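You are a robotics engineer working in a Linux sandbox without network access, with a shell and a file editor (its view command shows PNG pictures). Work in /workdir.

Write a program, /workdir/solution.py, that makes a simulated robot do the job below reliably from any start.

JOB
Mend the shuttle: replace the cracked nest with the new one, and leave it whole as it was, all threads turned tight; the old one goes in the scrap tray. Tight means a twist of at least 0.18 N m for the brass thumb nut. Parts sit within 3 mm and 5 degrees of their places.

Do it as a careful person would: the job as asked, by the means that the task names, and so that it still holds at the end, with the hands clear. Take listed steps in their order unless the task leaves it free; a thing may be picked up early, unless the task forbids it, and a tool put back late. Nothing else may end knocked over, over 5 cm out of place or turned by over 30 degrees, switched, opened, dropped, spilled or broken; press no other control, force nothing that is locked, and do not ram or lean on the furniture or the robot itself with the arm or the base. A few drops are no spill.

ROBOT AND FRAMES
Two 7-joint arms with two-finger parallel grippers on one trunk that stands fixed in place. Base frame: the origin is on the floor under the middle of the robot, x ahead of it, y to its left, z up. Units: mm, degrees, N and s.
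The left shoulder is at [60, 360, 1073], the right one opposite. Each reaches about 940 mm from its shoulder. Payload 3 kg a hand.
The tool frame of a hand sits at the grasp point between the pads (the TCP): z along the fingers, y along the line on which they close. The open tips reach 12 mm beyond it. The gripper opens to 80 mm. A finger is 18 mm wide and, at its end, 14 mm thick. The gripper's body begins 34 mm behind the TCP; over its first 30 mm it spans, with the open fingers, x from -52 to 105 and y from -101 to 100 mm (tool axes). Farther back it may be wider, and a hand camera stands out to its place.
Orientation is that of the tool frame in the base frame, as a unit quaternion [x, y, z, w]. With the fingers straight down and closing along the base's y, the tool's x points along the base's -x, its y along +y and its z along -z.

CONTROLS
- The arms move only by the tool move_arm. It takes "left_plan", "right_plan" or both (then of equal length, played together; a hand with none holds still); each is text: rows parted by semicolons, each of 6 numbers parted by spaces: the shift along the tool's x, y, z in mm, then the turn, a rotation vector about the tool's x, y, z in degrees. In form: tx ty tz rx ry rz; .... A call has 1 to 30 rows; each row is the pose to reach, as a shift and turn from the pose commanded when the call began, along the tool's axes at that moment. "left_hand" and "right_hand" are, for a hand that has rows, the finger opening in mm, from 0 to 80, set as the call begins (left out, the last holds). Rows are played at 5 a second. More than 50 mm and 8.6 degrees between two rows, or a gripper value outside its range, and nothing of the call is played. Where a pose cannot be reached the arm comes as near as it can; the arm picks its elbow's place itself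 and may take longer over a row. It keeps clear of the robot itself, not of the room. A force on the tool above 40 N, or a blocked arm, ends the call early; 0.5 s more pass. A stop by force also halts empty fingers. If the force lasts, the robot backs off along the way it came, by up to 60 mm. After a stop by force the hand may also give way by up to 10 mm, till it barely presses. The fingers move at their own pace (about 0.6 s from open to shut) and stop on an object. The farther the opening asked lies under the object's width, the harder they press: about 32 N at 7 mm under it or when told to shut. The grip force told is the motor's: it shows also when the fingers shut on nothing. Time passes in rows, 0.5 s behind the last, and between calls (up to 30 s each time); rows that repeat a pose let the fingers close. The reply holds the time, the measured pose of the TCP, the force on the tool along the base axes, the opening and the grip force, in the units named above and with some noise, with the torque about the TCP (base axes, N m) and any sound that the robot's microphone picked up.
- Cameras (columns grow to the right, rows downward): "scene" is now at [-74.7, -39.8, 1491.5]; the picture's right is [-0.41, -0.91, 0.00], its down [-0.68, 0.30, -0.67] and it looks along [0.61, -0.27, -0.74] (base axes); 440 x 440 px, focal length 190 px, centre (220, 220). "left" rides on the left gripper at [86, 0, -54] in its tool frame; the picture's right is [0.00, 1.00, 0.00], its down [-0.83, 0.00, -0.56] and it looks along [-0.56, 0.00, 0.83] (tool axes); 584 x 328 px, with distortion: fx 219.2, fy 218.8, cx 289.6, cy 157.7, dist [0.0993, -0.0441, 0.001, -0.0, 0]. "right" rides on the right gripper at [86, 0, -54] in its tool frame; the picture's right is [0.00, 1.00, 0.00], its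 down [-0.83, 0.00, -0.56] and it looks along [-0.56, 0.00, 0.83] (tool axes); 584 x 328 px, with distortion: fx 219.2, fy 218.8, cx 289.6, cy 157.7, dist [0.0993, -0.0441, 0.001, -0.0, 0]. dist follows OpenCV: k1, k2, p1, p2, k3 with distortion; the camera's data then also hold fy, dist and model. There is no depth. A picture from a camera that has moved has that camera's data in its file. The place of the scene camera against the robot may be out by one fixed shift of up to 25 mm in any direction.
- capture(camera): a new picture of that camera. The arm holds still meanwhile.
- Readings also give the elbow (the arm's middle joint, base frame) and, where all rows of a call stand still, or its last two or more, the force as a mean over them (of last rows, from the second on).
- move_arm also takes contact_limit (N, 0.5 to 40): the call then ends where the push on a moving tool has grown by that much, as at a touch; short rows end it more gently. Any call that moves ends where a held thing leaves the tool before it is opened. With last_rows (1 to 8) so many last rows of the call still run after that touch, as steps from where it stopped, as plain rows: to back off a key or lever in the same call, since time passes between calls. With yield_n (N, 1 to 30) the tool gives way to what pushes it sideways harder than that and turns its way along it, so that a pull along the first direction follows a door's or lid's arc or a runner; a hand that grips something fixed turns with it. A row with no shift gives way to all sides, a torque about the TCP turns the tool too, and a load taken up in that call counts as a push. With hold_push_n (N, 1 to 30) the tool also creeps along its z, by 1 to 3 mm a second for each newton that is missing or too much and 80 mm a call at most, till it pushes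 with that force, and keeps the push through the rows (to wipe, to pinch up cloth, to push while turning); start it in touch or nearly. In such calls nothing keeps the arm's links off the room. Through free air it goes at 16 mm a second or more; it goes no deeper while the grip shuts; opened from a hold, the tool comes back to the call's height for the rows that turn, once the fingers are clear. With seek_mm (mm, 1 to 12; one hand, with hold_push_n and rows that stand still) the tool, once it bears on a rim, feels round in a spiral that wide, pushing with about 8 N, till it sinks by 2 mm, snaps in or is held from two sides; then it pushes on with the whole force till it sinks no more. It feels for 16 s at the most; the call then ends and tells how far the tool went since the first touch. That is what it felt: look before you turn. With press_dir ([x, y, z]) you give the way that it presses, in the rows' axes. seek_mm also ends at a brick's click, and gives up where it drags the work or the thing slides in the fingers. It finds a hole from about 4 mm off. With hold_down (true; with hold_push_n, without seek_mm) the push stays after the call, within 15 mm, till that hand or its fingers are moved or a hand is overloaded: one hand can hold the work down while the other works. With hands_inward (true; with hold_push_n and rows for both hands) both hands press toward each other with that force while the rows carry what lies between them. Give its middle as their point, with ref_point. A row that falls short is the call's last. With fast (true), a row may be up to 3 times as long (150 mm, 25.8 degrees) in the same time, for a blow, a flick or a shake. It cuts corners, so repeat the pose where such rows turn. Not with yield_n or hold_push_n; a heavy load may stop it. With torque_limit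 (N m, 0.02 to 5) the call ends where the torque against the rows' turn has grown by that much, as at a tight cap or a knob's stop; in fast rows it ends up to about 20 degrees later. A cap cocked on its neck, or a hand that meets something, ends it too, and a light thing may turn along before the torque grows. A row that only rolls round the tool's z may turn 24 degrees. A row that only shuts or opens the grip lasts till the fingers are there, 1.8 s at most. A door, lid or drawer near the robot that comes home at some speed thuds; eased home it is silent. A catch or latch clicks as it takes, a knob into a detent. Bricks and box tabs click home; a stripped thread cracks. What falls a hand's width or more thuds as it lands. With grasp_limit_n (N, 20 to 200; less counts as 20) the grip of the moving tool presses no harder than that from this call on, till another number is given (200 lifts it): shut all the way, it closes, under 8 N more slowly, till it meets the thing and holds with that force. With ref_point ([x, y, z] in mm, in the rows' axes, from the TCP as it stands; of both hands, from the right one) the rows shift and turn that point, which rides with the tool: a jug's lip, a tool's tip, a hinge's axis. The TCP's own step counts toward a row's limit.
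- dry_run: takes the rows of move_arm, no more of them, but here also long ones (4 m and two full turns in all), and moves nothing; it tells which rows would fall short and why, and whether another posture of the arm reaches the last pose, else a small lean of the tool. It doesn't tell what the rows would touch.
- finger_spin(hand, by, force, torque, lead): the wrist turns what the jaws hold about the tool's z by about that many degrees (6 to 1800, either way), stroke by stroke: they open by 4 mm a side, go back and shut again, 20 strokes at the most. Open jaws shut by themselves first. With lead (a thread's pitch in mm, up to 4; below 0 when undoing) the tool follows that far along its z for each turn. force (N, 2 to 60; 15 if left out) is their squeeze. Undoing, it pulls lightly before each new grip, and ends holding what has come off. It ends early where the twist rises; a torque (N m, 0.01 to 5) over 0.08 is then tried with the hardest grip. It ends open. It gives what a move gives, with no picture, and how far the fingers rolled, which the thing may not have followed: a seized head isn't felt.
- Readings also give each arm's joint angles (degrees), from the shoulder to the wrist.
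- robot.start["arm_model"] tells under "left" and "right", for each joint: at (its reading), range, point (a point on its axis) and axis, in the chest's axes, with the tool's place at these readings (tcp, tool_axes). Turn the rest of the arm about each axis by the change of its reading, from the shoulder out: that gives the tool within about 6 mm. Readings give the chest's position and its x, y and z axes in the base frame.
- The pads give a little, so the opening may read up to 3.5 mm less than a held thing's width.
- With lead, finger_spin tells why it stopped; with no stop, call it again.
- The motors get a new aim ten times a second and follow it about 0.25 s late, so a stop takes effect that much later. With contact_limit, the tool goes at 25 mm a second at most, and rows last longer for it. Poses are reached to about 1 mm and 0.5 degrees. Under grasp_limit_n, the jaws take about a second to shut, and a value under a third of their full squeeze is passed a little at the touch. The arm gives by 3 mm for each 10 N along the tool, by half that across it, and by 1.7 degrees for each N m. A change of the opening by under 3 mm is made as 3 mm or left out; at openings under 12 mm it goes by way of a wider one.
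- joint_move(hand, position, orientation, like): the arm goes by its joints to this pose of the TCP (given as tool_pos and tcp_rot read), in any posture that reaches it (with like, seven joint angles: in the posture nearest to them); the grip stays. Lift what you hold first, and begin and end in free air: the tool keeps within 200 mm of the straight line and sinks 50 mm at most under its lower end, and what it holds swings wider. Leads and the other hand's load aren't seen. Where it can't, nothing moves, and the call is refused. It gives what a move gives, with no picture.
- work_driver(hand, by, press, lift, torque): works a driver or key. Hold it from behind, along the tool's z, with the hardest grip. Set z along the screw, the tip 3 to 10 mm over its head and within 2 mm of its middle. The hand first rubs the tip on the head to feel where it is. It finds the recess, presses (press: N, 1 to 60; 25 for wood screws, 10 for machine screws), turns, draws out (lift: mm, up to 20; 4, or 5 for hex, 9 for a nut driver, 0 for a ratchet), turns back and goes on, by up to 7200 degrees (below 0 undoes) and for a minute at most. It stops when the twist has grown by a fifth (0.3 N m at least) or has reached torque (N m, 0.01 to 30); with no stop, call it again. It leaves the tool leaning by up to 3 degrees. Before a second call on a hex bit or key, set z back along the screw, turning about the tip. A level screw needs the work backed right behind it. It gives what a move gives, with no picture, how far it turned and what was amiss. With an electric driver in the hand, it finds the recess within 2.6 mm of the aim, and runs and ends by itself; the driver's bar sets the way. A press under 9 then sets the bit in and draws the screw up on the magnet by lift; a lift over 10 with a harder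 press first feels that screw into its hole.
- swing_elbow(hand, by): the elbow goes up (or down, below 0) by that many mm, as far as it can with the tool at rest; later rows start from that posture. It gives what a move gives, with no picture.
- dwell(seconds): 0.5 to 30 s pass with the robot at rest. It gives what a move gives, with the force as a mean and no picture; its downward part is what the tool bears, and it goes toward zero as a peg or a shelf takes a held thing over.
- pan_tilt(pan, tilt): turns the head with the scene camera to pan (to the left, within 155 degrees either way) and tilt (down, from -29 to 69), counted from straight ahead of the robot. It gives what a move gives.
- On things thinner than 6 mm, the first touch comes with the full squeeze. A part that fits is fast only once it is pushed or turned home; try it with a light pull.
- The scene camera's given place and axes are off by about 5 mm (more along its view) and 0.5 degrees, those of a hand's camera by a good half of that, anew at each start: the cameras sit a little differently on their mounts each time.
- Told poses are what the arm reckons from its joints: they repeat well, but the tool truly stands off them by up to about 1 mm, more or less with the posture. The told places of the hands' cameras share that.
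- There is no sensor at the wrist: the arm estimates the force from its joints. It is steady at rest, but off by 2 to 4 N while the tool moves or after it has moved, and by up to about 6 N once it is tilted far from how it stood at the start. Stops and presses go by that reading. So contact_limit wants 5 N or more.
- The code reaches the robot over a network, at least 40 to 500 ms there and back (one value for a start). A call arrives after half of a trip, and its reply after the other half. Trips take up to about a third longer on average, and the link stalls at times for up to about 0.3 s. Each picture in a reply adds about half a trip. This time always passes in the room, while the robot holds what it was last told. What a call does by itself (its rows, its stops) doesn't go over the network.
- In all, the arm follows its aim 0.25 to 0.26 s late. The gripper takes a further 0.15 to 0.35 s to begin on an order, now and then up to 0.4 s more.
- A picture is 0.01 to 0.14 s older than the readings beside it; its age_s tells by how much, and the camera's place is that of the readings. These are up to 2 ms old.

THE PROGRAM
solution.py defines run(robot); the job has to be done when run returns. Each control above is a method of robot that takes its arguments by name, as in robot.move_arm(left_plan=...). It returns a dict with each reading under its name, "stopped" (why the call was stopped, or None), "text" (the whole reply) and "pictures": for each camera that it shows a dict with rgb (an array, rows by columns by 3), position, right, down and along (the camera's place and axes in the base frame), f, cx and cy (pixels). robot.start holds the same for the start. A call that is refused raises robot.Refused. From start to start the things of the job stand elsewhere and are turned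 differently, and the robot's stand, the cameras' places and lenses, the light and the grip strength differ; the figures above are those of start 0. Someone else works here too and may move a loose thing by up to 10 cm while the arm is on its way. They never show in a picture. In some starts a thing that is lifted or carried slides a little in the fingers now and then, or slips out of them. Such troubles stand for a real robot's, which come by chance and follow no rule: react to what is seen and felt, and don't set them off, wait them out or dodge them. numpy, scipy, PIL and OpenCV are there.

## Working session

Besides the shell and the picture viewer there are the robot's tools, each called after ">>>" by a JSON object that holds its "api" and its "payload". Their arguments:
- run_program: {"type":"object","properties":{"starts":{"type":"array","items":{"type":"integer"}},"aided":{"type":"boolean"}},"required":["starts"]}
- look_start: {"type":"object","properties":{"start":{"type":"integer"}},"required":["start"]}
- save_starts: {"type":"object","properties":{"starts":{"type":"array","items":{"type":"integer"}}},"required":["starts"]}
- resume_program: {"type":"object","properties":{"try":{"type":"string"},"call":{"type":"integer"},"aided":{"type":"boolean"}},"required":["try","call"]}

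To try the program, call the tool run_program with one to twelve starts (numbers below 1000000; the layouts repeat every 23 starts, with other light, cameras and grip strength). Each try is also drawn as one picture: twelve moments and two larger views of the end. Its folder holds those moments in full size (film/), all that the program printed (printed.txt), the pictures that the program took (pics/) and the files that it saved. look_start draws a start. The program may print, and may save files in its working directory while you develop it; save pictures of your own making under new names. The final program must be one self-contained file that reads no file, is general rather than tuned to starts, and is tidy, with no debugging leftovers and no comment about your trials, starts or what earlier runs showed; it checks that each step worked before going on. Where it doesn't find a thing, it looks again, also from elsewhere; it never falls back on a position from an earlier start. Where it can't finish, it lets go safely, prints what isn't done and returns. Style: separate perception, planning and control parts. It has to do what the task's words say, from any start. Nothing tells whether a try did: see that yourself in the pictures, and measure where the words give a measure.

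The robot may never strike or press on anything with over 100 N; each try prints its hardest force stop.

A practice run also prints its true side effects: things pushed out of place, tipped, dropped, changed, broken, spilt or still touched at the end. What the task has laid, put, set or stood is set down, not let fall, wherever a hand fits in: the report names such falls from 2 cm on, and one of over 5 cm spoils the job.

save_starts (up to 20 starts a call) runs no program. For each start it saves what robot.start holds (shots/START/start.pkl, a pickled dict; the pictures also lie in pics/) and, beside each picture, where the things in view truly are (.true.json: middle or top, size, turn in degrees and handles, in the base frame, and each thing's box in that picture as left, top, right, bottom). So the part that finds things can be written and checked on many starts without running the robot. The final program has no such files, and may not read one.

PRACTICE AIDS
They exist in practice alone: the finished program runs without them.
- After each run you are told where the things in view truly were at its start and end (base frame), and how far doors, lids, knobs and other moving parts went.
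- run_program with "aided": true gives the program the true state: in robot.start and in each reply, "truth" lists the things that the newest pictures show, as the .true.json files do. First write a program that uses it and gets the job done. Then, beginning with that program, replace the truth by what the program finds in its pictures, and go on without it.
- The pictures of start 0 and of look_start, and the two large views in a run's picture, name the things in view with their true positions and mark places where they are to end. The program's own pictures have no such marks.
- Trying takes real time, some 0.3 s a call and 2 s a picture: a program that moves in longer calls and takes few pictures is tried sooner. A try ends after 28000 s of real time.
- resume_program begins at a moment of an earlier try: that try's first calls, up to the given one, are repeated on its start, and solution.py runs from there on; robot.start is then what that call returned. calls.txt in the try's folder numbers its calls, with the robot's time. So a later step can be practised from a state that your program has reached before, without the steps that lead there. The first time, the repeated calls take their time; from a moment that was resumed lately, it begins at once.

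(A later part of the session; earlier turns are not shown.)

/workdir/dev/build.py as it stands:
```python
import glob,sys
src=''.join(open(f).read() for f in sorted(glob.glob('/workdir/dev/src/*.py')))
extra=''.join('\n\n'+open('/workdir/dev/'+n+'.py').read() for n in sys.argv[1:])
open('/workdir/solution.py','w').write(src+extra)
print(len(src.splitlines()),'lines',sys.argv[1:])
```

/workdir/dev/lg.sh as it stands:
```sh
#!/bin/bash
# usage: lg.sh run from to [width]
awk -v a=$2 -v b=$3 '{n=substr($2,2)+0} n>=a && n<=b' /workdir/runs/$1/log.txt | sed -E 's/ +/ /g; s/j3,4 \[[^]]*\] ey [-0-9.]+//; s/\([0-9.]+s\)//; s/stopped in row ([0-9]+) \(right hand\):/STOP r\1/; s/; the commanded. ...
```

>>> {"api": "resume_program", "payload": {"try": "033_start107", "call": 125, "aided": true}}

```text
start 107: the program ran to its end; ended at 686 s after 162 calls; force stops 0; side effects: none; picture: runs/034_start107/film.png
truly, at the start (base frame, mm): new nest middle [878.0, -218.0, 732.0], turned 40.0 degrees; brass thumb nut middle [770.0, -207.0, 765.0], turned -90.0 degrees; brass thumb nut middle [770.0, -283.0, 765.0], turned -90.0 degrees; cracked nest middle [770.0, -245.0, 744.0], turned -90.0 degrees; scrap tray top [732.0, -29.0, 724.0], turned -52.0 degrees; power lever middle [772.0, 257.0, 811.0], turned to -22.0 degrees (shut -22.0, open 22.0); white plug middle [651.0, 142.0, 726.0], turned -180.0 degrees; white plug middle [605.0, 142.0, 726.0], turned 180.0 degrees; green test lead middle [791.0, 106.0, 722.0]; scrap tray middle [732.0, -29.0, 740.0], turned -52.0 degrees; white test lead middle [628.0, 259.0, 722.0]; green plug middle [908.0, 129.0, 726.0], turned -90.0 degrees; green plug middle [908.0, 83.0, 726.0], turned -90.0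 degrees
truly, at the end (base frame, mm): new nest middle [770.0, -245.0, 744.0], turned 90.0 degrees; brass thumb nut middle [770.0, -207.0, 765.0], turned 82.0 degrees; brass thumb nut middle [770.0, -283.0, 765.0], turned 21.0 degrees; cracked nest middle [731.0, -29.0, 736.0], turned -142.0 degrees; scrap tray top [732.0, -29.0, 724.0], turned -52.0 degrees; scrap tray middle [732.0, -29.0, 740.0], turned -52.0 degrees; white test lead middle [628.0, 259.0, 722.0]; white plug middle [605.0, 142.0, 726.0], turned 180.0 degrees; power lever middle [772.0, 257.0, 811.0], turned to -22.0 degrees (shut -22.0, open 22.0); white plug middle [651.0, 142.0, 726.0], turned -180.0 degrees; green test lead middle [791.0, 106.0, 722.0]
truly, parts that move: power lever turns from -22 (shut) to 22 (open) degrees: -22 at the start, -22 to -22 on the way, -22 at the end
685s #162 The shuttle is mended.
```

```bash
cd /workdir && dev/lg.sh 034_start107 0 60 200; python dev/build.py debug
```

```text
 0.0 #0 FIT new nest
 0.0 #0 PICK_UP new nest
 0.0 #0 . grasp None 
 0.0 #0 . grasp new nest [ 899.2 -178.2 744. ] [189.7 30. -0. ] off [33. 0. 32.9] op 72 
 307.4 #1 joint -> [ 868.4 -226.4 793.4] [ 54.1 -20. 0. ] w 55.8 g 0.0 F [-1.5, -0.7, -1.8] Tz -0.21  
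 312.4 #2 m20 hand=72.0 -> [ 648.5 -244.6 796.7] [133.6 9.4 0.3] w 71.8 g 0.0 F [-1.1, -0.7, 0.8] Tz 0.06  
 316.9 #3 m18 -> [ 899.5 -179.3 798.3] [189.7 29.8 0. ] w 71.8 g 0.1 F [-1.5, 1.5, -0.7] Tz -0.09  
 316.9 #4 . observe green 0.87 
 316.9 #4 . grasp None 
 316.9 #4 . grasp new nest [ 905.4 -172.8 744. ] [189.6 30. -0. ] off [25.2 0. 28.4] op 72 
 340.2 #5 m1 hand=72.0 -> [ 905.7 -173.5 799.4] [189.6 29.9 0. ] w 71.8 g 0.1 F [-2.4, -1.9, -4.0] Tz 0.09  
 343.4 #6 m2 contact_limit=8 -> [ 905. -172.5 743.5] [189.6 29.9 0. ] w 71.8 g 0.0 F [-0.6, -1.0, -1.7] Tz 0.04  
 343.4 #7 . observe green 0.83 
 346.5 #8 m2 hand=0.0 -> [ 905.5 -172.7 743.5] [189.4 29.9 -0. ] w 40.0 g 27.6 F [-2.5, -1.3, -2.1] Tz -0.06  
 349.6 #9 m2 contact_limit=15 -> [ 905.4 -172.7 798.2] [189.4 29.8 -0. ] w 40.0 g 27.1 F [-0.3, 2.7, -4.7] Tz -0.11  
 349.6 #10 . in_hand 0.65 [35.4 -0.9 30.4] axis [ 21.9 -0.4 -52.9] 
 349.6 #10 . observe ERR new nest [-11. -2.8 -0.9] 
 349.6 #10 SET_ASIDE
 349.6 #10 SET_DOWN
 352.0 #11 m1 -> [ 905.3 -172.9 816.1] [189.3 29.8 0.1] w 40.0 g 27.0 F [-2.1, -1.9, -2.1] Tz 0.04  
 356.4 #12 m17 -> [ 732.4 -382.4 792. ] [149.8 30.1 0.1] w 40.0 g 27.0 F [-2.0, -2.0, -0.4] Tz 0.11  
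 356.4 #13 . in_hand 0.67 [29. 0.1 39.3] axis [ 34.5 0.1 -45.8] 
 356.4 #13 . observe ERR new nest [-3.8 0.4 -8.4] 
 358.7 #14 m1 -> [ 732. -382.8 805. ] [149.8 30. 0.1] w 40.0 g 27.3 F [0.0, -1.9, -1.8] Tz 0.11  
 360.1 #15 m2 -> [ 722.7 -376.9 793.8] [150.3 37.1 -0.4] w 40.0 g 27.9 F [-1.3, -2.1, -3.1] Tz -0.01  
 360.1 #16 . in_hand 0.66 [29.3 0.1 39.4] axis [ 35.6 0.1 -44.9] 
 360.1 #16 . observe ERR new nest [-2.6 0.1 -8.7] 
 362.6 #17 m1 -> [ 722.2 -376.9 792.7] [150. 38.3 0.1] w 40.0 g 27.4 F [-2.6, -2.2, -3.4] Tz 0.21  
 366.8 #18 m16 contact_limit=6 -> [ 722.8 -376.5 743.7] [149.9 38.3 0.2] w 40.0 g 27.5 F [-1.6, -1.5, -0.4] Tz 0.14  STOP r9 the force on the tool changed by as much as was asked
 366.8 #18 . touch_down -1.0 
 368.3 #19 m1 hand=52.0 -> [ 723.5 -376.8 743.6] [149.9 38.3 0.2] w 52.0 g 0.1 F [-1.6, -1.9, -2.2] Tz 0.18  
 371.4 #20 m2 contact_limit=15 -> [ 724.1 -376.6 799.1] [150. 38.3 0.1] w 52.0 g 0.0 F [-1.2, -1.9, -4.1] Tz 0.04  
 371.4 #21 . observe green 0.88 
 371.4 #21 PICK_UP new nest
 371.4 #21 . grasp new nest [ 765.4 -399. 735. ] [-28. -0. -0.] off [0. 0. 3.] op 57 
 377.3 #22 m20 hand=57.0 -> [ 753.3 -392.8 792.4] [22.4 10.8 0.3] w 57.0 g 0.1 F [-2.6, 0.6, 0.1] Tz 0.0  
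 380.0 #23 m9 -> [ 765.4 -398.8 789.4] [-27.9 0. -0. ] w 57.0 g 0.0 F [-2.4, 1.8, -2.7] Tz 0.0  
 380.0 #24 . observe green 0.91 
 380.0 #24 . grasp new nest [ 765.7 -399.6 735. ] [-28.1 -0. -0. ] off [0. 0. 3.] op 57 
 381.9 #25 m1 hand=57.0 -> [ 765.1 -399.8 789.5] [-28.2 0. -0. ] w 57.0 g 0.1 F [-1.4, 1.8, -1.4] Tz 0.01  
 385.0 #26 m2 contact_limit=8 -> [ 765.7 -400.2 735.8] [-28.2 0. -0. ] w 57.0 g 0.0 F [-0.6, -0.6, -1.1] Tz 0.01  
 385.0 #27 . observe green 0.89 
 387.9 #28 m2 hand=0.0 -> [ 765.6 -400.2 735.8] [-28.2 -0. 0.1] w 39.8 g 30.0 F [0.2, -0.9, -0.6] Tz 0.01  
 391.0 #29 m2 contact_limit=15 -> [ 765.8 -399.4 789.9] [-28.2 -0. 0.1] w 39.8 g 29.7 F [-0.9, 1.5, -3.0] Tz -0.05  
 391.0 #30 . in_hand 0.92 [ 0.6 -0.1 3.9] axis [ 0.1 -0. -57.3] 
 391.0 #30 . observe 
 393.4 #31 m1 -> [ 765.5 -399.7 807.7] [-28.2 -0. 0.1] w 39.8 g 30.2 F [0.2, -0.8, -2.0] Tz -0.01  
 397.9 #32 m18 -> [ 769.4 -244.2 806.3] [89.7 0.2 0.1] w 39.8 g 29.8 F [-1.0, -0.3, -2.9] Tz 0.07  
 397.9 #33 . in_hand 0.88 [ 0.5 -0.1 3.7] axis [ 0.5 -0. -57.3] 
 397.9 #33 . observe shuttle 0.87 [ 770.1 -244.3 719.8] h90.2 t0.0, brass 0.93, brass 0.96 
 400.8 #34 m4 -> [ 769.6 -243.5 788.1] [90.2 0.3 0.2] w 39.8 g 30.1 F [-1.7, 0.3, -1.3] Tz -0.03  
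 400.8 #35 . in_hand 0.85 [ 0.5 -0. 3.8] axis [ 0.4 -0. -57.3] 
 400.8 #35 . observe shuttle 0.82 [ 769.8 -244.2 719.9] h90.1 t0.0, brass 0.95, brass 0.97 
 403.2 #36 m1 -> [ 769.5 -243.4 786.4] [90.2 0.3 0.2] w 39.8 g 29.5 F [-1.2, -0.8, -1.3] Tz 0.05  
 404.3 #37 m1 -> [ 769.6 -243.6 787.4] [89.6 0.7 0.1] w 39.8 g 30.2 F [-0.8, 0.2, -2.4] Tz 0.03  
 405.4 #38 m1 -> [ 769.7 -243.5 786.3] [89.7 0.3 0.2] w 39.8 g 29.8 F [-0.6, 2.1, -3.4] Tz -0.07  
 406.5 #39 m1 -> [ 769.7 -243.7 786.4] [89.7 0.3 0.2] w 39.8 g 30.1 F [-0.6, 2.1, -3.4] Tz -0.07  
 409.9 #40 m16 contact_limit=6 -> [ 769.7 -243.7 747.5] [89.7 0.2 0.1] w 39.8 g 29.9 F [-2.0, 0.4, -0.5] Tz 0.01  STOP r7 the force on the tool changed by as much as was asked
 409.9 #40 . touch_down -0.2 
 411.4 #41 m1 hand=51.8 -> [ 769.7 -243.6 747.5] [89.6 0.7 0.1] w 51.8 g 0.0 F [-2.4, -0.2, -0.9] Tz -0.06  
 414.5 #42 m2 contact_limit=15 -> [ 770.5 -243.7 802.3] [89.6 0.7 0.1] w 51.8 g 0.0 F [-2.7, -1.2, -2.4] Tz -0.11  
 414.5 #43 . observe shuttle 0.80 [ 770. -244.1 719.7] h90.0 t0.0, brass 0.93, brass 0.96 
 414.5 #43 . gauge new nest 0.2 
 414.5 #43 START_THREAD first nut
 414.5 #43 PICK_UP first nut
 414.5 #43 . grasp first nut [ 656.3 -275. 734.9] [90. -0. -0.] off [0. 0. 3.] op 44 
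 417.2 #44 m4 hand=44.0 -> [ 656.4 -275.8 791. ] [90.2 0.2 -0.2] w 43.8 g 0.0 F [0.5, 1.0, -0.3] Tz -0.05  
 417.2 #45 . observe brass 0.89, brass 0.94 
 417.2 #45 . grasp first nut [ 656.4 -275.2 734.9] [90. -0. -0.] off [0. 0. 3.] op 44 
 419.0 #46 m1 hand=44.0 -> [ 656.5 -275.5 790. ] [90.2 0.2 -0.2] w 43.8 g 0.1 F [-1.5, 0.8, -2.3] Tz 0.03  
 422.2 #47 m2 contact_limit=8 -> [ 656.4 -275.5 735.6] [90.2 -0.3 -0.3] w 43.8 g 0.1 F [-1.4, -1.1, -0.1] Tz -0.1  
 422.2 #48 . observe brass 0.89, brass 0.96 ERR second nut [-0.5 2.2 -0.1] 
 425.1 #49 m2 hand=0.0 -> [ 656.6 -275.4 735.2] [90.2 -0.3 -0.3] w 27.0 g 29.6 F [-1.5, -0.8, -1.0] Tz -0.08  
 428.2 #50 m2 contact_limit=15 -> [ 656.1 -274.9 790.4] [90.2 -0.3 -0.3] w 27.0 g 29.5 F [-1.9, -0.5, -2.3] Tz -0.06  
 428.2 #51 . in_hand 0.88 [-0.3 -0.1 3.3] axis [ -0.4 0.2 -57.3] 
 428.2 #51 . observe ERR second nut [-0.5 2.2 -0.1] 
 431.9 #52 m7 -> [ 770.5 -283.5 789.8] [119.7 -0.4 0. ] w 27.0 g 29.7 F [-1.8, 0.0, 0.7] Tz -0.02  
 431.9 #53 . in_hand 0.86 [ 0.1 -0.1 3. ] axis [ -0.5 0.4 -57.3] 
 431.9 #53 . observe shuttle 0.77 [ 769.9 -244.5 720.1] h90.0 t0.0 ERR second nut [-0.5 2.2 -0.1] 
 434.1 #54 m1 -> [ 769.7 -281.9 787.5] [120.3 -0.7 -0.4] w 27.0 g 30.1 F [-2.0, 1.4, -0.8] Tz -0.01  
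 435.1 #55 m1 -> [ 769.6 -281.8 787.4] [119.8 -0.2 -0.6] w 27.0 g 29.7 F [-1.0, 1.9, -2.1] Tz -0.09  
 436.2 #56 m1 -> [ 769.6 -282.4 788. ] [119.9 -0.4 -0.6] w 27.0 g 30.3 F [-0.1, 0.5, -2.2] Tz 0.05  
 437.3 #57 m1 -> [ 769.6 -282.4 787.8] [119.9 -0.4 -0.6] w 27.0 g 30.2 F [-0.1, 0.5, -2.2] Tz 0.05  
 439.8 #58 m16 contact_limit=6 -> [ 770.2 -283. 777.8] [119.9 -0.6 0.1] w 27.0 g 30.4 F [-0.9, 0.9, -1.3] Tz 0.06  STOP r8 the force on the tool changed by as much as was asked
 439.8 #58 . touch_down 0.2 
 444.7 #59 m20 hold_push_n=5 -> [ 769.7 -282.5 777. ] [-39.9 -0.3 0.1] w 27.0 g 29.9 F [-3.6, -0.6, 5.5] Tz 0.07  
 447.0 #60 m7 hold_push_n=5 -> [ 770. -282.4 776.8] [-96. -0.6 0.1] w 27.0 g 30.5 F [-5.2, 2.2, 2.7] Tz 0.13  
2027 lines ['debug']
```

>>> {"api": "run_program", "payload": {"starts": [116,119,130,132,115,117,118,120,121,122,123,124], "aided": true}}

```text
start 116: the program ran to its end; ended at 539 s after 271 calls; force stops 0; side effects: none; picture: runs/035_start116/film.png
truly, at the start (base frame, mm): new nest middle [824.0, -380.0, 732.0], turned 61.0 degrees; brass thumb nut middle [770.0, -207.0, 765.0], turned -90.0 degrees; brass thumb nut middle [770.0, -283.0, 765.0], turned -90.0 degrees; cracked nest middle [770.0, -245.0, 744.0], turned -90.0 degrees; scrap tray top [695.0, -41.0, 724.0], turned -89.0 degrees; scrap tray middle [695.0, -41.0, 740.0], turned -89.0 degrees; power lever middle [772.0, 257.0, 811.0], turned to -22.0 degrees (shut -22.0, open 22.0); white plug middle [651.0, 142.0, 726.0], turned -180.0 degrees; white plug middle [605.0, 142.0, 726.0], turned 180.0 degrees; green test lead middle [791.0, 106.0, 722.0]; white test lead middle [628.0, 259.0, 722.0]; green plug middle [908.0, 83.0, 726.0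], turned -90.0 degrees; green plug middle [908.0, 129.0, 726.0], turned -90.0 degrees
truly, at the end (base frame, mm): new nest middle [770.0, -245.0, 744.0], turned 90.0 degrees; brass thumb nut middle [770.0, -207.0, 765.0], turned 82.0 degrees; brass thumb nut middle [770.0, -283.0, 765.0], turned 25.0 degrees; cracked nest middle [694.0, -41.0, 736.0], turned 166.0 degrees; scrap tray top [695.0, -41.0, 724.0], turned -89.0 degrees; scrap tray middle [695.0, -41.0, 740.0], turned -89.0 degrees; white test lead middle [628.0, 259.0, 722.0]; white plug middle [605.0, 142.0, 726.0], turned 180.0 degrees; power lever middle [772.0, 257.0, 811.0], turned to -22.0 degrees (shut -22.0, open 22.0); white plug middle [651.0, 142.0, 726.0], turned -180.0 degrees; green test lead middle [791.0, 106.0, 722.0]
truly, parts that move: power lever turns from -22 (shut) to 22 (open) degrees: -22 at the start, -22 to -22 on the way, -22 at the end
234s #114 Trouble: the old nest slipped out of the fingers
538s #271 The shuttle is mended.

start 119: the program ran to its end; ended at 592 s after 283 calls; force stops 0; side effects: none; picture: runs/035_start119/film.png
truly, at the start (base frame, mm): new nest middle [864.0, -220.0, 732.0], turned -114.0 degrees; brass thumb nut middle [770.0, -257.0, 765.0], turned -90.0 degrees; brass thumb nut middle [770.0, -333.0, 765.0], turned -90.0 degrees; cracked nest middle [770.0, -295.0, 744.0], turned -90.0 degrees; scrap tray top [672.0, -58.0, 724.0], turned -81.0 degrees; power lever middle [772.0, 207.0, 811.0], turned to -22.0 degrees (shut -22.0, open 22.0); white plug middle [651.0, 92.0, 726.0], turned -180.0 degrees; white plug middle [605.0, 92.0, 726.0], turned 180.0 degrees; white test lead middle [628.0, 209.0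, 722.0]; green test lead middle [791.0, 56.0, 722.0]; scrap tray middle [672.0, -58.0, 740.0], turned -81.0 degrees; green plug middle [908.0, 79.0, 726.0], turned -90.0 degrees; green plug middle [908.0, 33.0, 726.0], turned -90.0 degrees
truly, at the end (base frame, mm): new nest middle [770.0, -295.0, 744.0], turned -90.0 degrees; brass thumb nut middle [770.0, -257.0, 765.0], turned 21.0 degrees; brass thumb nut middle [770.0, -333.0, 765.0], turned 22.0 degrees; cracked nest middle [672.0, -58.0, 736.0], turned -171.0 degrees; scrap tray top [672.0, -58.0, 724.0], turned -81.0 degrees; scrap tray middle [672.0, -58.0, 740.0], turned -81.0 degrees; white test lead middle [628.0, 209.0, 722.0]; white plug middle [651.0, 92.0, 726.0], turned -180.0 degrees; white plug middle [605.0, 92.0, 726.0], turned 180.0 degrees; power lever middle [772.0, 207.0, 811.0], turned to -22.0 degrees (shut -22.0, open 22.0); green test lead middle [791.0, 56.0, 722.0]; green plug middle [908.0, 33.0, 726.0], turned -90.0 degrees
truly, parts that move: power lever turns from -22 (shut) to 22 (open) degrees: -22 at the start, -22 to -22 on the way, -22 at the end
267s #123 Trouble: the hand met something on its way down to the new nest
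592s #283 The shuttle is mended.

start 130: the program ran to its end; ended at 501 s after 265 calls; force stops 0; side effects: none; picture: runs/035_start130/film.png
truly, at the start (base frame, mm): new nest middle [878.0, -218.0, 732.0], turned 40.0 degrees; brass thumb nut middle [770.0, -207.0, 765.0], turned -90.0 degrees; brass thumb nut middle [770.0, -283.0, 765.0], turned -90.0 degrees; cracked nest middle [770.0, -245.0, 744.0], turned -90.0 degrees; scrap tray top [732.0, -29.0, 724.0], turned -52.0 degrees; white plug middle [605.0, 142.0, 726.0], turned 180.0 degrees; white plug middle [651.0, 142.0, 726.0], turned -180.0 degrees; white test lead middle [628.0, 259.0, 722.0]; power lever middle [772.0, 257.0, 811.0], turned to -22.0 degrees (shut -22.0, open 22.0); scrap tray middle [732.0, -29.0, 740.0], turned -52.0 degrees; green test lead middle [791.0, 106.0, 722.0]
truly, at the end (base frame, mm): new nest middle [770.0, -245.0, 744.0], turned 90.0 degrees; brass thumb nut middle [770.0, -207.0, 765.0], turned 16.0 degrees; brass thumb nut middle [770.0, -283.0, 765.0], turned 35.0 degrees; cracked nest middle [732.0, -28.0, 736.0], turned -142.0 degrees; scrap tray top [732.0, -29.0, 724.0], turned -52.0 degrees; scrap tray middle [732.0, -29.0, 740.0], turned -52.0 degrees; white test lead middle [628.0, 259.0, 722.0]; power lever middle [772.0, 257.0, 811.0], turned to -22.0 degrees (shut -22.0, open 22.0); white plug middle [605.0, 142.0, 726.0], turned 180.0 degrees; white plug middle [651.0, 142.0, 726.0], turned -180.0 degrees; green test lead middle [791.0, 106.0, 722.0]
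truly, parts that move: power lever turns from -22 (shut) to 22 (open) degrees: -22 at the start, -22 to -22 on the way, -22 at the end
501s #265 The shuttle is mended.

start 132: the program ran to its end; ended at 638 s after 288 calls; force stops 0; side effects: none; picture: runs/035_start132/film.png
truly, at the start (base frame, mm): new nest middle [900.0, -343.0, 732.0], turned -128.0 degrees; brass thumb nut middle [770.0, -207.0, 765.0], turned -90.0 degrees; brass thumb nut middle [770.0, -283.0, 765.0], turned -90.0 degrees; cracked nest middle [770.0, -245.0, 744.0], turned -90.0 degrees; scrap tray top [678.0, -37.0, 724.0], turned -69.0 degrees; white plug middle [605.0, 142.0, 726.0], turned 180.0 degrees; white plug middle [651.0, 142.0, 726.0], turned -180.0 degrees; power lever middle [772.0, 257.0, 811.0], turned to -22.0 degrees (shut -22.0, open 22.0); white test lead middle [628.0, 259.0, 722.0]; scrap tray middle [678.0, -37.0, 740.0], turned -69.0 degrees; green test lead middle [791.0, 106.0, 722.0]; green plug middle [908.0, 129.0, 726.0], turned -90.0 degrees; green plug middle [908.0, 83.0, 726.0], turned -90.0 degrees
truly, at the end (base frame, mm): new nest middle [770.0, -245.0, 744.0], turned -90.0 degrees; brass thumb nut middle [770.0, -207.0, 765.0], turned 36.0 degrees; brass thumb nut middle [770.0, -283.0, 765.0], turned 35.0 degrees; cracked nest middle [676.0, -37.0, 736.0], turned -159.0 degrees; scrap tray top [678.0, -37.0, 724.0], turned -69.0 degrees; scrap tray middle [678.0, -37.0, 740.0], turned -69.0 degrees; white test lead middle [628.0, 259.0, 722.0]; white plug middle [605.0, 142.0, 726.0], turned 180.0 degrees; power lever middle [772.0, 257.0, 811.0], turned to -22.0 degrees (shut -22.0, open 22.0); white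 plug middle [651.0, 142.0, 726.0], turned -180.0 degrees; green test lead middle [791.0, 106.0, 722.0]
truly, parts that move: power lever turns from -22 (shut) to 22 (open) degrees: -22 at the start, -22 to -22 on the way, -22 at the end
638s #288 The shuttle is mended.

start 115: the program ran to its end; ended at 557 s after 257 calls; force stops 1, the hardest at 40 N; side effects: none; picture: runs/035_start115/film.png
truly, at the start (base frame, mm): new nest middle [642.0, -404.0, 732.0], turned 47.0 degrees; brass thumb nut middle [770.0, -207.0, 765.0], turned -90.0 degrees; brass thumb nut middle [770.0, -283.0, 765.0], turned -90.0 degrees; cracked nest middle [770.0, -245.0, 744.0], turned -90.0 degrees; scrap tray top [716.0, 1.0, 724.0], turned -91.0 degrees; white plug middle [605.0, 142.0, 726.0], turned 180.0 degrees; white plug middle [651.0, 142.0, 726.0], turned -180.0 degrees; white test lead middle [628.0, 259.0, 722.0]; scrap tray middle [716.0, 1.0, 740.0], turned -91.0 degrees; power lever middle [772.0, 257.0, 811.0], turned to -22.0 degrees (shut -22.0, open 22.0); green test lead middle [791.0, 106.0, 722.0]
truly, at the end (base frame, mm): new nest middle [771.0, -245.0, 744.0], turned 90.0 degrees; brass thumb nut middle [770.0, -207.0, 765.0], turned 85.0 degrees; brass thumb nut middle [770.0, -283.0, 765.0], turned 37.0 degrees; cracked nest middle [716.0, 1.0, 736.0], turned 179.0 degrees; scrap tray top [716.0, 1.0, 724.0], turned -91.0 degrees; scrap tray middle [716.0, 1.0, 740.0], turned -91.0 degrees; white test lead middle [628.0, 259.0, 722.0]; white plug middle [605.0, 142.0, 726.0], turned 180.0 degrees; power lever middle [772.0, 257.0, 811.0], turned to -22.0 degrees (shut -22.0, open 22.0); white plug middle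 [651.0, 142.0, 726.0], turned -180.0 degrees; green test lead middle [791.0, 106.0, 722.0]; leaflet middle [1034.0, -202.0, 853.0], turned -72.0 degrees
truly, parts that move: power lever turns from -22 (shut) to 22 (open) degrees: -22 at the start, -22 to -22 on the way, -22 at the end
557s #257 The shuttle is mended.

start 117: the program ran to its end; ended at 511 s after 260 calls; force stops 0; side effects: none; picture: runs/035_start117/film.png
truly, at the start (base frame, mm): new nest middle [692.0, -368.0, 732.0], turned -85.0 degrees; brass thumb nut middle [770.0, -207.0, 765.0], turned -90.0 degrees; brass thumb nut middle [770.0, -283.0, 765.0], turned -90.0 degrees; cracked nest middle [770.0, -245.0, 744.0], turned -90.0 degrees; scrap tray top [750.0, -14.0, 724.0], turned -90.0 degrees; white plug middle [605.0, 142.0, 726.0], turned 180.0 degrees; white plug middle [651.0, 142.0, 726.0], turned -180.0 degrees; white test lead middle [628.0, 259.0, 722.0]; scrap tray middle [750.0, -14.0, 740.0], turned -90.0 degrees; power lever middle [772.0, 257.0, 811.0], turned to -22.0 degrees (shut -22.0, open 22.0); green test lead middle [791.0, 106.0, 722.0]
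truly, at the end (base frame, mm): new nest middle [770.0, -245.0, 744.0], turned 90.0 degrees; brass thumb nut middle [770.0, -207.0, 765.0], turned 94.0 degrees; brass thumb nut middle [770.0, -283.0, 765.0], turned -40.0 degrees; cracked nest middle [749.0, -15.0, 736.0], turned -180.0 degrees; scrap tray top [750.0, -14.0, 724.0], turned -90.0 degrees; scrap tray middle [750.0, -14.0, 740.0], turned -90.0 degrees; white test lead middle [628.0, 259.0, 722.0]; power lever middle [772.0, 257.0, 811.0], turned to -22.0 degrees (shut -22.0, open 22.0); white plug middle [605.0, 142.0, 726.0], turned 180.0 degrees; white plug middle [651.0, 142.0, 726.0], turned -180.0 degrees; green test lead middle [791.0, 106.0, 722.0]; leaflet middle [1028.0, -219.0, 853.0], turned -76.0 degrees
truly, parts that move: power lever turns from -22 (shut) to 22 (open) degrees: -22 at the start, -22 to -22 on the way, -22 at the end
511s #260 The shuttle is mended.

start 118: the program ran to its end; ended at 557 s after 277 calls; force stops 0; side effects: none; picture: runs/035_start118/film.png
truly, at the start (base frame, mm): new nest middle [650.0, -316.0, 732.0], turned 109.0 degrees; brass thumb nut middle [770.0, -257.0, 765.0], turned -90.0 degrees; brass thumb nut middle [770.0, -333.0, 765.0], turned -90.0 degrees; cracked nest middle [770.0, -295.0, 744.0], turned -90.0 degrees; scrap tray top [715.0, -65.0, 724.0], turned -85.0 degrees; white plug middle [605.0, 92.0, 726.0], turned 180.0 degrees; white plug middle [651.0, 92.0, 726.0], turned -180.0 degrees; white test lead middle [628.0, 209.0, 722.0]; power lever middle [772.0, 207.0, 811.0], turned to -22.0 degrees (shut -22.0, open 22.0); scrap tray middle [715.0, -65.0, 740.0], turned -85.0 degrees; green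 test lead middle [791.0, 56.0, 722.0]
truly, at the end (base frame, mm): new nest middle [770.0, -295.0, 744.0], turned -90.0 degrees; brass thumb nut middle [770.0, -257.0, 765.0], turned 95.0 degrees; brass thumb nut middle [770.0, -333.0, 765.0], turned 27.0 degrees; cracked nest middle [714.0, -65.0, 736.0], turned -174.0 degrees; scrap tray top [715.0, -64.0, 724.0], turned -85.0 degrees; scrap tray middle [715.0, -64.0, 740.0], turned -85.0 degrees; white test lead middle [628.0, 209.0, 722.0]; white plug middle [651.0, 92.0, 726.0], turned -180.0 degrees; white plug middle [605.0, 92.0, 726.0], turned 180.0 degrees; power lever middle [772.0, 207.0, 811.0], turned to -22.0 degrees (shut -22.0, open 22.0); green test lead middle [791.0, 56.0, 722.0]; green plug middle [908.0, 33.0, 726.0], turned -90.0 degrees; leaflet middle [1043.0, -235.0, 853.0], turned -109.0 degrees
truly, parts that move: power lever turns from -22 (shut) to 22 (open) degrees: -22 at the start, -22 to -22 on the way, -22 at the end
557s #277 The shuttle is mended.

start 120: the program ran to its end; ended at 582 s after 261 calls; force stops 0; side effects: none; picture: runs/035_start120/film.png
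truly, at the start (base frame, mm): new nest middle [743.0, -422.0, 732.0], turned 33.0 degrees; brass thumb nut middle [770.0, -207.0, 765.0], turned -90.0 degrees; brass thumb nut middle [770.0, -283.0, 765.0], turned -90.0 degrees; cracked nest middle [770.0, -245.0, 744.0], turned -90.0 degrees; scrap tray top [682.0, -30.0, 724.0], turned -103.0 degrees; power lever middle [772.0, 257.0, 811.0], turned to -22.0 degrees (shut -22.0, open 22.0); white plug middle [651.0, 142.0, 726.0], turned -180.0 degrees; white plug middle [605.0, 142.0, 726.0], turned 180.0 degrees; green test lead middle [791.0, 106.0, 722.0]; scrap tray middle [682.0, -30.0, 740.0], turned -103.0 degrees; white test lead middle [628.0, 259.0, 722.0]; green plug middle [908.0, 129.0, 726.0], turned -90.0 degrees; green plug middle [908.0, 83.0, 726.0], turned -90.0 degrees
truly, at the end (base frame, mm): new nest middle [770.0, -245.0, 744.0], turned 90.0 degrees; brass thumb nut middle [770.0, -207.0, 765.0], turned 19.0 degrees; brass thumb nut middle [770.0, -283.0, 765.0], turned 21.0 degrees; cracked nest middle [681.0, -30.0, 736.0], turned 167.0 degrees; scrap tray top [682.0, -30.0, 724.0], turned -103.0 degrees; scrap tray middle [682.0, -30.0, 740.0], turned -103.0 degrees; white test lead middle [628.0, 259.0, 722.0]; white plug middle [605.0, 142.0, 726.0], turned 180.0 degrees; power lever middle [772.0, 257.0, 811.0], turned to -22.0 degrees (shut -22.0, open 22.0); white plug middle [651.0, 142.0, 726.0], turned -180.0 degrees; green test lead middle [791.0, 106.0, 722.0]
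truly, parts that move: power lever turns from -22 (shut) to 22 (open) degrees: -22 at the start, -22 to -22 on the way, -22 at the end
582s #261 The shuttle is mended.

start 121: the program ran to its end; ended at 591 s after 269 calls; force stops 2, the hardest at 40 N; side effects: none; picture: runs/035_start121/film.png
truly, at the start (base frame, mm): new nest middle [661.0, -352.0, 732.0], turned 17.0 degrees; brass thumb nut middle [770.0, -257.0, 765.0], turned -90.0 degrees; brass thumb nut middle [770.0, -333.0, 765.0], turned -90.0 degrees; cracked nest middle [770.0, -295.0, 744.0], turned -90.0 degrees; scrap tray top [723.0, -58.0, 724.0], turned -97.0 degrees; white plug middle [605.0, 92.0, 726.0], turned 180.0 degrees; white plug middle [651.0, 92.0, 726.0], turned -180.0 degrees; white test lead middle [628.0, 209.0, 722.0]; power lever middle [772.0, 207.0, 811.0], turned to -22.0 degrees (shut -22.0, open 22.0); scrap tray middle [723.0, -58.0, 740.0], turned -97.0 degrees; green test lead middle [791.0, 56.0, 722.0]
truly, at the end (base frame, mm): new nest middle [770.0, -295.0, 744.0], turned 90.0 degrees; brass thumb nut middle [770.0, -257.0, 765.0], turned 19.0 degrees; brass thumb nut middle [770.0, -333.0, 765.0], turned 133.0 degrees; cracked nest middle [723.0, -58.0, 736.0], turned 172.0 degrees; scrap tray top [723.0, -58.0, 724.0], turned -97.0 degrees; scrap tray middle [723.0, -58.0, 740.0], turned -97.0 degrees; white test lead middle [628.0, 209.0, 722.0]; white plug middle [651.0, 92.0, 726.0], turned -180.0 degrees; white plug middle [605.0, 92.0, 726.0], turned 180.0 degrees; power lever middle [772.0, 207.0, 811.0], turned to -22.0 degrees (shut -22.0, open 22.0); green test lead middle [791.0, 56.0, 722.0]; green plug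 middle [908.0, 33.0, 726.0], turned -90.0 degrees
truly, parts that move: power lever turns from -22 (shut) to 22 (open) degrees: -22 at the start, -22 to -22 on the way, -22 at the end
320s #147 Trouble: the first nut slipped out of the fingers
591s #269 The shuttle is mended.

start 122: the program ran to its end; ended at 514 s after 275 calls; force stops 0; side effects: none; picture: runs/035_start122/film.png
truly, at the start (base frame, mm): new nest middle [760.0, -374.0, 732.0], turned -178.0 degrees; brass thumb nut middle [770.0, -207.0, 765.0], turned -90.0 degrees; brass thumb nut middle [770.0, -283.0, 765.0], turned -90.0 degrees; cracked nest middle [770.0, -245.0, 744.0], turned -90.0 degrees; scrap tray top [735.0, -14.0, 724.0], turned -103.0 degrees; white plug middle [605.0, 142.0, 726.0], turned 180.0 degrees; white plug middle [651.0, 142.0, 726.0], turned -180.0 degrees; scrap tray middle [735.0, -14.0, 740.0], turned -103.0 degrees; power lever middle [772.0, 257.0, 811.0], turned to -22.0 degrees (shut -22.0, open 22.0); white test lead middle [628.0, 259.0, 722.0]; green test lead middle [791.0, 106.0, 722.0]
truly, at the end (base frame, mm): new nest middle [770.0, -245.0, 744.0], turned -90.0 degrees; brass thumb nut middle [770.0, -207.0, 765.0], turned 75.0 degrees; brass thumb nut middle [770.0, -283.0, 765.0], turned 18.0 degrees; cracked nest middle [734.0, -13.0, 736.0], turned 167.0 degrees; scrap tray top [735.0, -14.0, 724.0], turned -103.0 degrees; scrap tray middle [735.0, -14.0, 740.0], turned -103.0 degrees; white test lead middle [628.0, 259.0, 722.0]; white plug middle [605.0, 142.0, 726.0], turned 180.0 degrees; power lever middle [772.0, 257.0, 811.0], turned to -22.0 degrees (shut -22.0, open 22.0); white plug middle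 [651.0, 142.0, 726.0], turned -180.0 degrees; leaflet middle [998.0, -167.0, 853.0], turned -91.0 degrees; green test lead middle [791.0, 106.0, 722.0]
truly, parts that move: power lever turns from -22 (shut) to 22 (open) degrees: -22 at the start, -22 to -22 on the way, -22 at the end
514s #275 The shuttle is mended.

start 123: the program ran to its end; ended at 596 s after 271 calls; force stops 0; side effects: none; picture: runs/035_start123/film.png
truly, at the start (base frame, mm): new nest middle [661.0, -398.0, 732.0], turned -57.0 degrees; brass thumb nut middle [770.0, -207.0, 765.0], turned -90.0 degrees; brass thumb nut middle [770.0, -283.0, 765.0], turned -90.0 degrees; cracked nest middle [770.0, -245.0, 744.0], turned -90.0 degrees; scrap tray top [701.0, -5.0, 724.0], turned -86.0 degrees; scrap tray middle [701.0, -5.0, 740.0], turned -86.0 degrees; white plug middle [605.0, 142.0, 726.0], turned 180.0 degrees; white plug middle [651.0, 142.0, 726.0], turned -180.0 degrees; power lever middle [772.0, 257.0, 811.0], turned to -22.0 degrees (shut -22.0, open 22.0); green test lead middle [791.0, 106.0, 722.0]; white test lead middle [628.0, 259.0, 722.0]; green plug middle [908.0, 83.0, 726.0], turned -90.0 degrees; green plug middle [908.0, 129.0, 726.0], turned -90.0 degrees
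truly, at the end (base frame, mm): new nest middle [770.0, -245.0, 744.0], turned 90.0 degrees; brass thumb nut middle [770.0, -207.0, 765.0], turned 82.0 degrees; brass thumb nut middle [770.0, -283.0, 765.0], turned 8.0 degrees; cracked nest middle [701.0, -4.0, 736.0], turned -176.0 degrees; scrap tray top [701.0, -5.0, 724.0], turned -86.0 degrees; scrap tray middle [701.0, -5.0, 740.0], turned -86.0 degrees; white test lead middle [628.0, 259.0, 722.0]; white plug middle [605.0, 142.0, 726.0], turned 180.0 degrees; power lever middle [772.0, 257.0, 811.0], turned to -22.0 degrees (shut -22.0, open 22.0); white plug middle [651.0, 142.0, 726.0], turned -180.0 degrees; green test lead middle [791.0, 106.0, 722.0]
truly, parts that move: power lever turns from -22 (shut) to 22 (open) degrees: -22 at the start, -22 to -22 on the way, -22 at the end
596s #271 The shuttle is mended.

start 124: the program ran to its end; ended at 492 s after 273 calls; force stops 0; side effects: none; picture: runs/035_start124/film.png
truly, at the start (base frame, mm): new nest middle [694.0, -470.0, 732.0], turned 29.0 degrees; brass thumb nut middle [770.0, -207.0, 765.0], turned -90.0 degrees; brass thumb nut middle [770.0, -283.0, 765.0], turned -90.0 degrees; cracked nest middle [770.0, -245.0, 744.0], turned -90.0 degrees; scrap tray top [703.0, -32.0, 724.0], turned -70.0 degrees; scrap tray middle [703.0, -32.0, 740.0], turned -70.0 degrees; power lever middle [772.0, 257.0, 811.0], turned to -22.0 degrees (shut -22.0, open 22.0); white plug middle [651.0, 142.0, 726.0], turned -180.0 degrees; white plug middle [605.0, 142.0, 726.0], turned 180.0 degrees; green test lead middle [791.0, 106.0, 722.0]; green plug middle [908.0, 83.0, 726.0], turned -90.0 degrees; white test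 lead middle [628.0, 259.0, 722.0]; green plug middle [908.0, 129.0, 726.0], turned -90.0 degrees
truly, at the end (base frame, mm): new nest middle [770.0, -245.0, 744.0], turned -90.0 degrees; brass thumb nut middle [770.0, -207.0, 765.0], turned 165.0 degrees; brass thumb nut middle [770.0, -283.0, 765.0], turned 22.0 degrees; cracked nest middle [715.0, -28.0, 736.0], turned -161.0 degrees; scrap tray top [703.0, -32.0, 724.0], turned -70.0 degrees; scrap tray middle [703.0, -32.0, 740.0], turned -70.0 degrees; white test lead middle [628.0, 259.0, 722.0]; white plug middle [605.0, 142.0, 726.0], turned 180.0 degrees; power lever middle [772.0, 257.0, 811.0], turned to -22.0 degrees (shut -22.0, open 22.0); white plug middle [651.0, 142.0, 726.0], turned -180.0 degrees; green test lead middle [791.0, 106.0, 722.0]; leaflet middle [1022.0, -214.0, 853.0], turned -79.0 degrees
truly, parts that move: power lever turns from -22 (shut) to 22 (open) degrees: -22 at the start, -22 to -22 on the way, -22 at the end
373s #209 Trouble: the second nut is not where it was
492s #273 The shuttle is mended.
```

```bash
cd /workdir; for r in 035_start115 035_start121; do echo == $r; grep -n -B4 -A6 'above 40\|over 40\|force on the tool was\|too high' runs/$r/log.txt | sed -E 's/ +/ /g' | cut -c1-260 | head -40; done; grep -h 'stopped' runs/035_start115/log.txt | sed -E 's/.*stopped/stopped/' | sed -E 's/row [0-9]+/row/' | cut -c1-100 | sort | uniq -c
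```

```text
== 035_start115
== 035_start121
     12 stopped in row (right hand): the force on the tool changed by as much as was asked; the commanded po
      1 stopped in row (right hand): the force on the tool passed its limit at 40 N (the readings are from a
      6 stopped in row (right hand): the torque grew by the amount asked; the commanded pose is now the meas
```

```bash
cd /workdir && dev/lg.sh 035_start119 117 140 200; echo; dev/lg.sh 035_start124 203 218 200
```

```text
 249.0 #117 m1 hand=51.8 -> [672.4 -59. 738.6] [ 8.9 0.4 -0.1] w 51.7 g 0.2 F [-1.1, -0.5, 2.7] Tz 0.04  
 252.0 #118 m2 contact_limit=15 -> [672.7 -59.2 793.5] [ 8.9 0.4 -0.1] w 51.7 g 0.1 F [-0.8, -0.6, 0.3] Tz -0.07  
 252.0 #119 . observe orange 0.93, olive 0.91  ERR new nest [ 0.8 -2.1 0.2] ERR first nut [-0.4 -2.8 0.1] ERR second nut [ 1.2 -1.8 0.1] ERR old nest [ 0.9 -1.3 0.2] 
 252.0 #119 FIT new nest
 252.0 #119 PICK_UP new nest
 252.0 #119 . grasp None 
 252.0 #119 . grasp new nest [ 846.3 -263.1 747.2] [ 65.7 -10. -0. ] off [-41.7 0. 22.6] op 57 
 258.5 #120 m10 hand=57.0 -> [ 846. -264.1 801.6] [ 65.6 -10. -0.2] w 56.7 g 0.1 F [-1.6, 0.1, 1.0] Tz -0.12  
 258.5 #121 . observe orange 0.98, green 0.96 ERR new nest [ 1. -1.5 0.2] ERR first nut [-0.4 -2.8 0.1] ERR second nut [ 1.2 -1.8 0.1] ERR old nest [ 0.9 -1.3 0.2] 
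 258.5 #121 . grasp None 
 258.5 #121 . grasp new nest [ 846.6 -262.6 747.2] [ 65.8 -10. -0. ] off [-41.7 -0. 22.6] op 57 
 264.2 #122 m1 hand=57.0 -> [ 846.1 -262.6 801.7] [65.6 -9.9 -0.3] w 56.7 g 0.1 F [-2.0, -0.7, 0.9] Tz -0.12  
 267.2 #123 m2 contact_limit=8 -> [ 846.6 -261.8 757.8] [65.6 -9.9 -0.2] w 56.7 g 0.0 F [0.1, -0.3, 2.4] Tz -0.04  STOP r2 the force on the tool changed by as much as was asked
 267.2 #123 PRINT Trouble: the hand met something on its way down to the new nest
 267.2 #123 BACK_OFF
 269.6 #124 m1 contact_limit=15 -> [ 847. -262.7 800.2] [65.6 -9.9 -0.2] w 56.7 g 0.1 F [-0.8, 0.1, -0.4] Tz -0.1  
 269.6 #124 FIT new nest
 269.6 #124 PICK_UP new nest
 269.6 #124 . grasp None 
 269.6 #124 . grasp new nest [ 855.2 -243.4 747.2] [ 65.8 -10. -0. ] off [-21. -0. 18.9] op 50 
 274.8 #125 m2 hand=50.0 -> [ 854.7 -243.3 802.4] [66.1 -9.9 -0.1] w 49.9 g 0.1 F [-0.6, -0.1, 1.8] Tz -0.11  
 274.8 #126 . observe orange 0.98, green 0.94 ERR first nut [-0.4 -2.8 0.1] ERR second nut [ 1.2 -1.8 0.1] ERR old nest [ 0.9 -1.3 0.2] 
 274.8 #126 . grasp None 
 274.8 #126 . grasp new nest [ 875.6 -302.8 741.2] [ 63.3 -30. -0. ] off [-34.5 0. 30.3] op 57 
 279.4 #127 m4 hand=57.0 -> [ 875.5 -303.3 796.5] [ 63.7 -29.8 0.5] w 56.7 g 0.1 F [-2.0, 0.8, 1.3] Tz -0.18  
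 279.4 #128 . observe green 0.96 ERR first nut [-0.4 -2.8 0.1] ERR second nut [ 1.2 -1.8 0.1] ERR old nest [ 0.9 -1.3 0.2] 
 279.4 #128 . grasp None 
 279.4 #128 . grasp new nest [ 884.6 -284.1 738.2] [ 49.3 -20. -0. ] off [-20.5 -0. 13.8] op 63 
 284.3 #129 m5 hand=63.0 -> [ 884.6 -283.7 793. ] [ 49.3 -20.4 0.1] w 62.9 g 0.0 F [-0.9, -0.4, 0.0] Tz -0.11  
 284.3 #130 . observe green 0.94 ERR first nut [-0.4 -2.8 0.1] ERR second nut [ 1.2 -1.8 0.1] ERR old nest [ 0.9 -1.3 0.2] 
 284.3 #130 . grasp None 
 284.3 #130 . grasp new nest [ 884.4 -284.4 738.2] [ 49.5 -20. -0. ] off [-20.5 0. 13.8] op 63 
 288.5 #131 m1 hand=63.0 -> [ 884.3 -284.6 793.1] [ 49.3 -20.4 0.1] w 62.9 g 0.0 F [-0.6, 0.4, 0.0] Tz -0.07  
 291.5 #132 m2 contact_limit=8 -> [ 884.1 -284.4 738.3] [ 49.6 -19.8 -0.1] w 62.9 g 0.0 F [-1.0, 0.7, 0.8] Tz -0.07  
 291.5 #133 . observe green 0.87 ERR first nut [-0.4 -2.8 0.1] ERR second nut [ 1.2 -1.8 0.1] ERR old nest [ 0.9 -1.3 0.2] 
 294.0 #134 m2 hand=0.0 -> [ 884. -284.2 737.8] [ 49.7 -19.9 -0.2] w 41.3 g 31.8 F [-1.2, 0.3, 1.0] Tz -0.04  
 296.9 #135 m2 contact_limit=15 -> [ 883.9 -283.9 792.6] [ 49.6 -19.6 -0.2] w 41.3 g 32.4 F [-1.1, 0.3, -1.5] Tz -0.12  
 296.9 #136 . in_hand 0.60 [-17.6 0.1 10.6] axis [-19.4 0.3 -53.9] 
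 296.9 #136 . observe ERR first nut [-0.4 -2.8 0.1] ERR second nut [ 1.2 -1.8 0.1] ERR old nest [ 0.9 -1.3 0.2] ERR new nest [ 2.6 -1.8 -0.6] 
 296.9 #136 SET_ASIDE
 296.9 #136 SET_DOWN
 298.9 #137 m1 -> [ 883.3 -283.8 809.8] [ 49.6 -19.6 -0.2] w 41.3 g 32.4 F [-1.5, 0.7, -0.5] Tz -0.06  
 300.2 #138 joint -> [ 883.7 -283.5 810. ] [ 49.6 -19.6 -0.2] w 41.3 g 32.0 F [-0.6, 1.0, -0.1] Tz -0.05  
 304.4 #139 m17 -> [ 622.5 -380.6 786.5] [ 49.5 -19.7 -0.1] w 41.3 g 32.3 F [-2.1, 0.0, 0.9] Tz -0.14  
 304.4 #140 . in_hand 0.61 [-17.3 0. 10.7] axis [-19.6 0.1 -53.8] 
 304.4 #140 . anywhere orange 0.38 [625.2 -94. 720.4] h89.5 t0.0 
 304.4 #140 . observe orange 0.64, brass 0.93 ERR first nut [-0.4 -1.7 0.1] ERR second nut [ 1.2 -1.8 0.1] ERR old nest [ 0.9 -1.3 0.2] ERR new nest [ 2.1 -1.3 -0.6] 

 366.2 #203 m2 hand=0.0 -> [ 769.7 -282.5 770.3] [58. -0.3 0. ] w 26.9 g 30.0 F [-1.4, -1.9, 1.1] Tz 0.16  
 367.3 #204 m8 torque_limit=0.21 -> [ 769.5 -282.8 770.2] [56.1 0.3 -0. ] w 26.7 g 29.6 F [-1.1, -1.1, 0.7] Tz 0.0  STOP r3 the torque grew by the amount asked
 368.4 #205 m1 hand=38.7 -> [ 769.5 -282.9 770.3] [56.1 0.3 -0. ] w 38.7 g 0.0 F [-0.3, -1.3, -0.3] Tz 0.06  
 370.8 #206 m1 contact_limit=15 -> [ 769.3 -282.6 815.3] [56.1 0.3 -0. ] w 38.7 g 0.1 F [-0.7, -1.3, -0.9] Tz -0.16  
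 370.8 #207 . observe shuttle 0.85 [ 769.6 -244.3 719.1] h90.0 t0.0, orange 0.98, olive 0.97, brass 0.94 ERR old nest [-0.1 1.7 -0.9] 
 370.8 #207 . gauge first nut 0.2 
 370.8 #207 START_THREAD second nut
 370.8 #207 PICK_UP second nut
 370.8 #207 . grasp second nut [ 636.8 -183.8 734. ] [60. -0. 0.] off [0. 0. 3.] op 44 
 373.0 #208 m5 hand=44.0 -> [ 636.2 -184. 788.7] [60.1 0. -0.2] w 43.7 g 0.1 F [1.0, -0.4, -1.0] Tz 0.03  
 373.0 #209 . anywhere olive 0.66 [718.1 -14.6 743.3] h19.5 t90.0 
 373.0 #209 . anywhere brass 0.78 [ 583.2 -212. 731. ] h-120.0 t0.0 
 373.0 #209 . observe olive 0.76, brass 0.00 
 373.0 #209 PRINT Trouble: the second nut is not where it was
 373.0 #209 BACK_OFF
 375.0 #210 m1 contact_limit=15 -> [ 636. -184.7 799. ] [60. -0.1 -0.1] w 43.7 g 0.1 F [0.5, -0.2, -0.9] Tz 0.02  
 375.0 #210 HUNT second nut
 375.8 #211 m1 -> [ 636.3 -184.6 803.2] [60.1 -0.1 -0.1] w 43.7 g 0.1 F [0.5, 0.2, -0.6] Tz -0.04  
 378.2 #212 m9 hand=80.0 -> [ 583.9 -184.7 870. ] [-0. 0.1 0.2] w 79.7 g 0.1 F [-0.3, -0.5, -0.8] Tz -0.08  
 378.2 #213 . anywhere brass 0.89 [ 584.3 -211.8 731. ] h-64.0 t0.0 
 378.2 #213 . observe orange 0.83, olive 0.93  
 378.2 #213 START_THREAD second nut
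 378.2 #213 PICK_UP second nut
 378.2 #213 . grasp second nut [ 584.3 -211.8 734. ] [ 0. -0. -0.] off [0. 0. 3.] op 44 
 381.0 #214 m3 hand=44.0 -> [ 584. -211.8 789.3] [ 0.2 -0.2 -0.2] w 43.7 g 0.1 F [0.2, -0.7, -0.5] Tz 0.01  
 381.0 #215 . observe orange 0.87, olive 0.93, brass 0.93 
 381.0 #215 . grasp second nut [ 584.5 -211.4 734. ] [ 0. -0. -0.] off [0. 0. 3.] op 44 
 382.1 #216 m1 hand=44.0 -> [ 585.3 -211.1 788.9] [ 0.2 -0.1 -0.2] w 43.7 g 0.0 F [-0.2, -0.7, -0.8] Tz 0.0  
 384.8 #217 m2 contact_limit=8 -> [ 584.7 -211.3 733.9] [ 0.2 -0.1 -0.2] w 43.7 g 0.1 F [1.4, -0.2, 0.8] Tz 0.05  
 384.8 #218 . observe brass 0.93 
```

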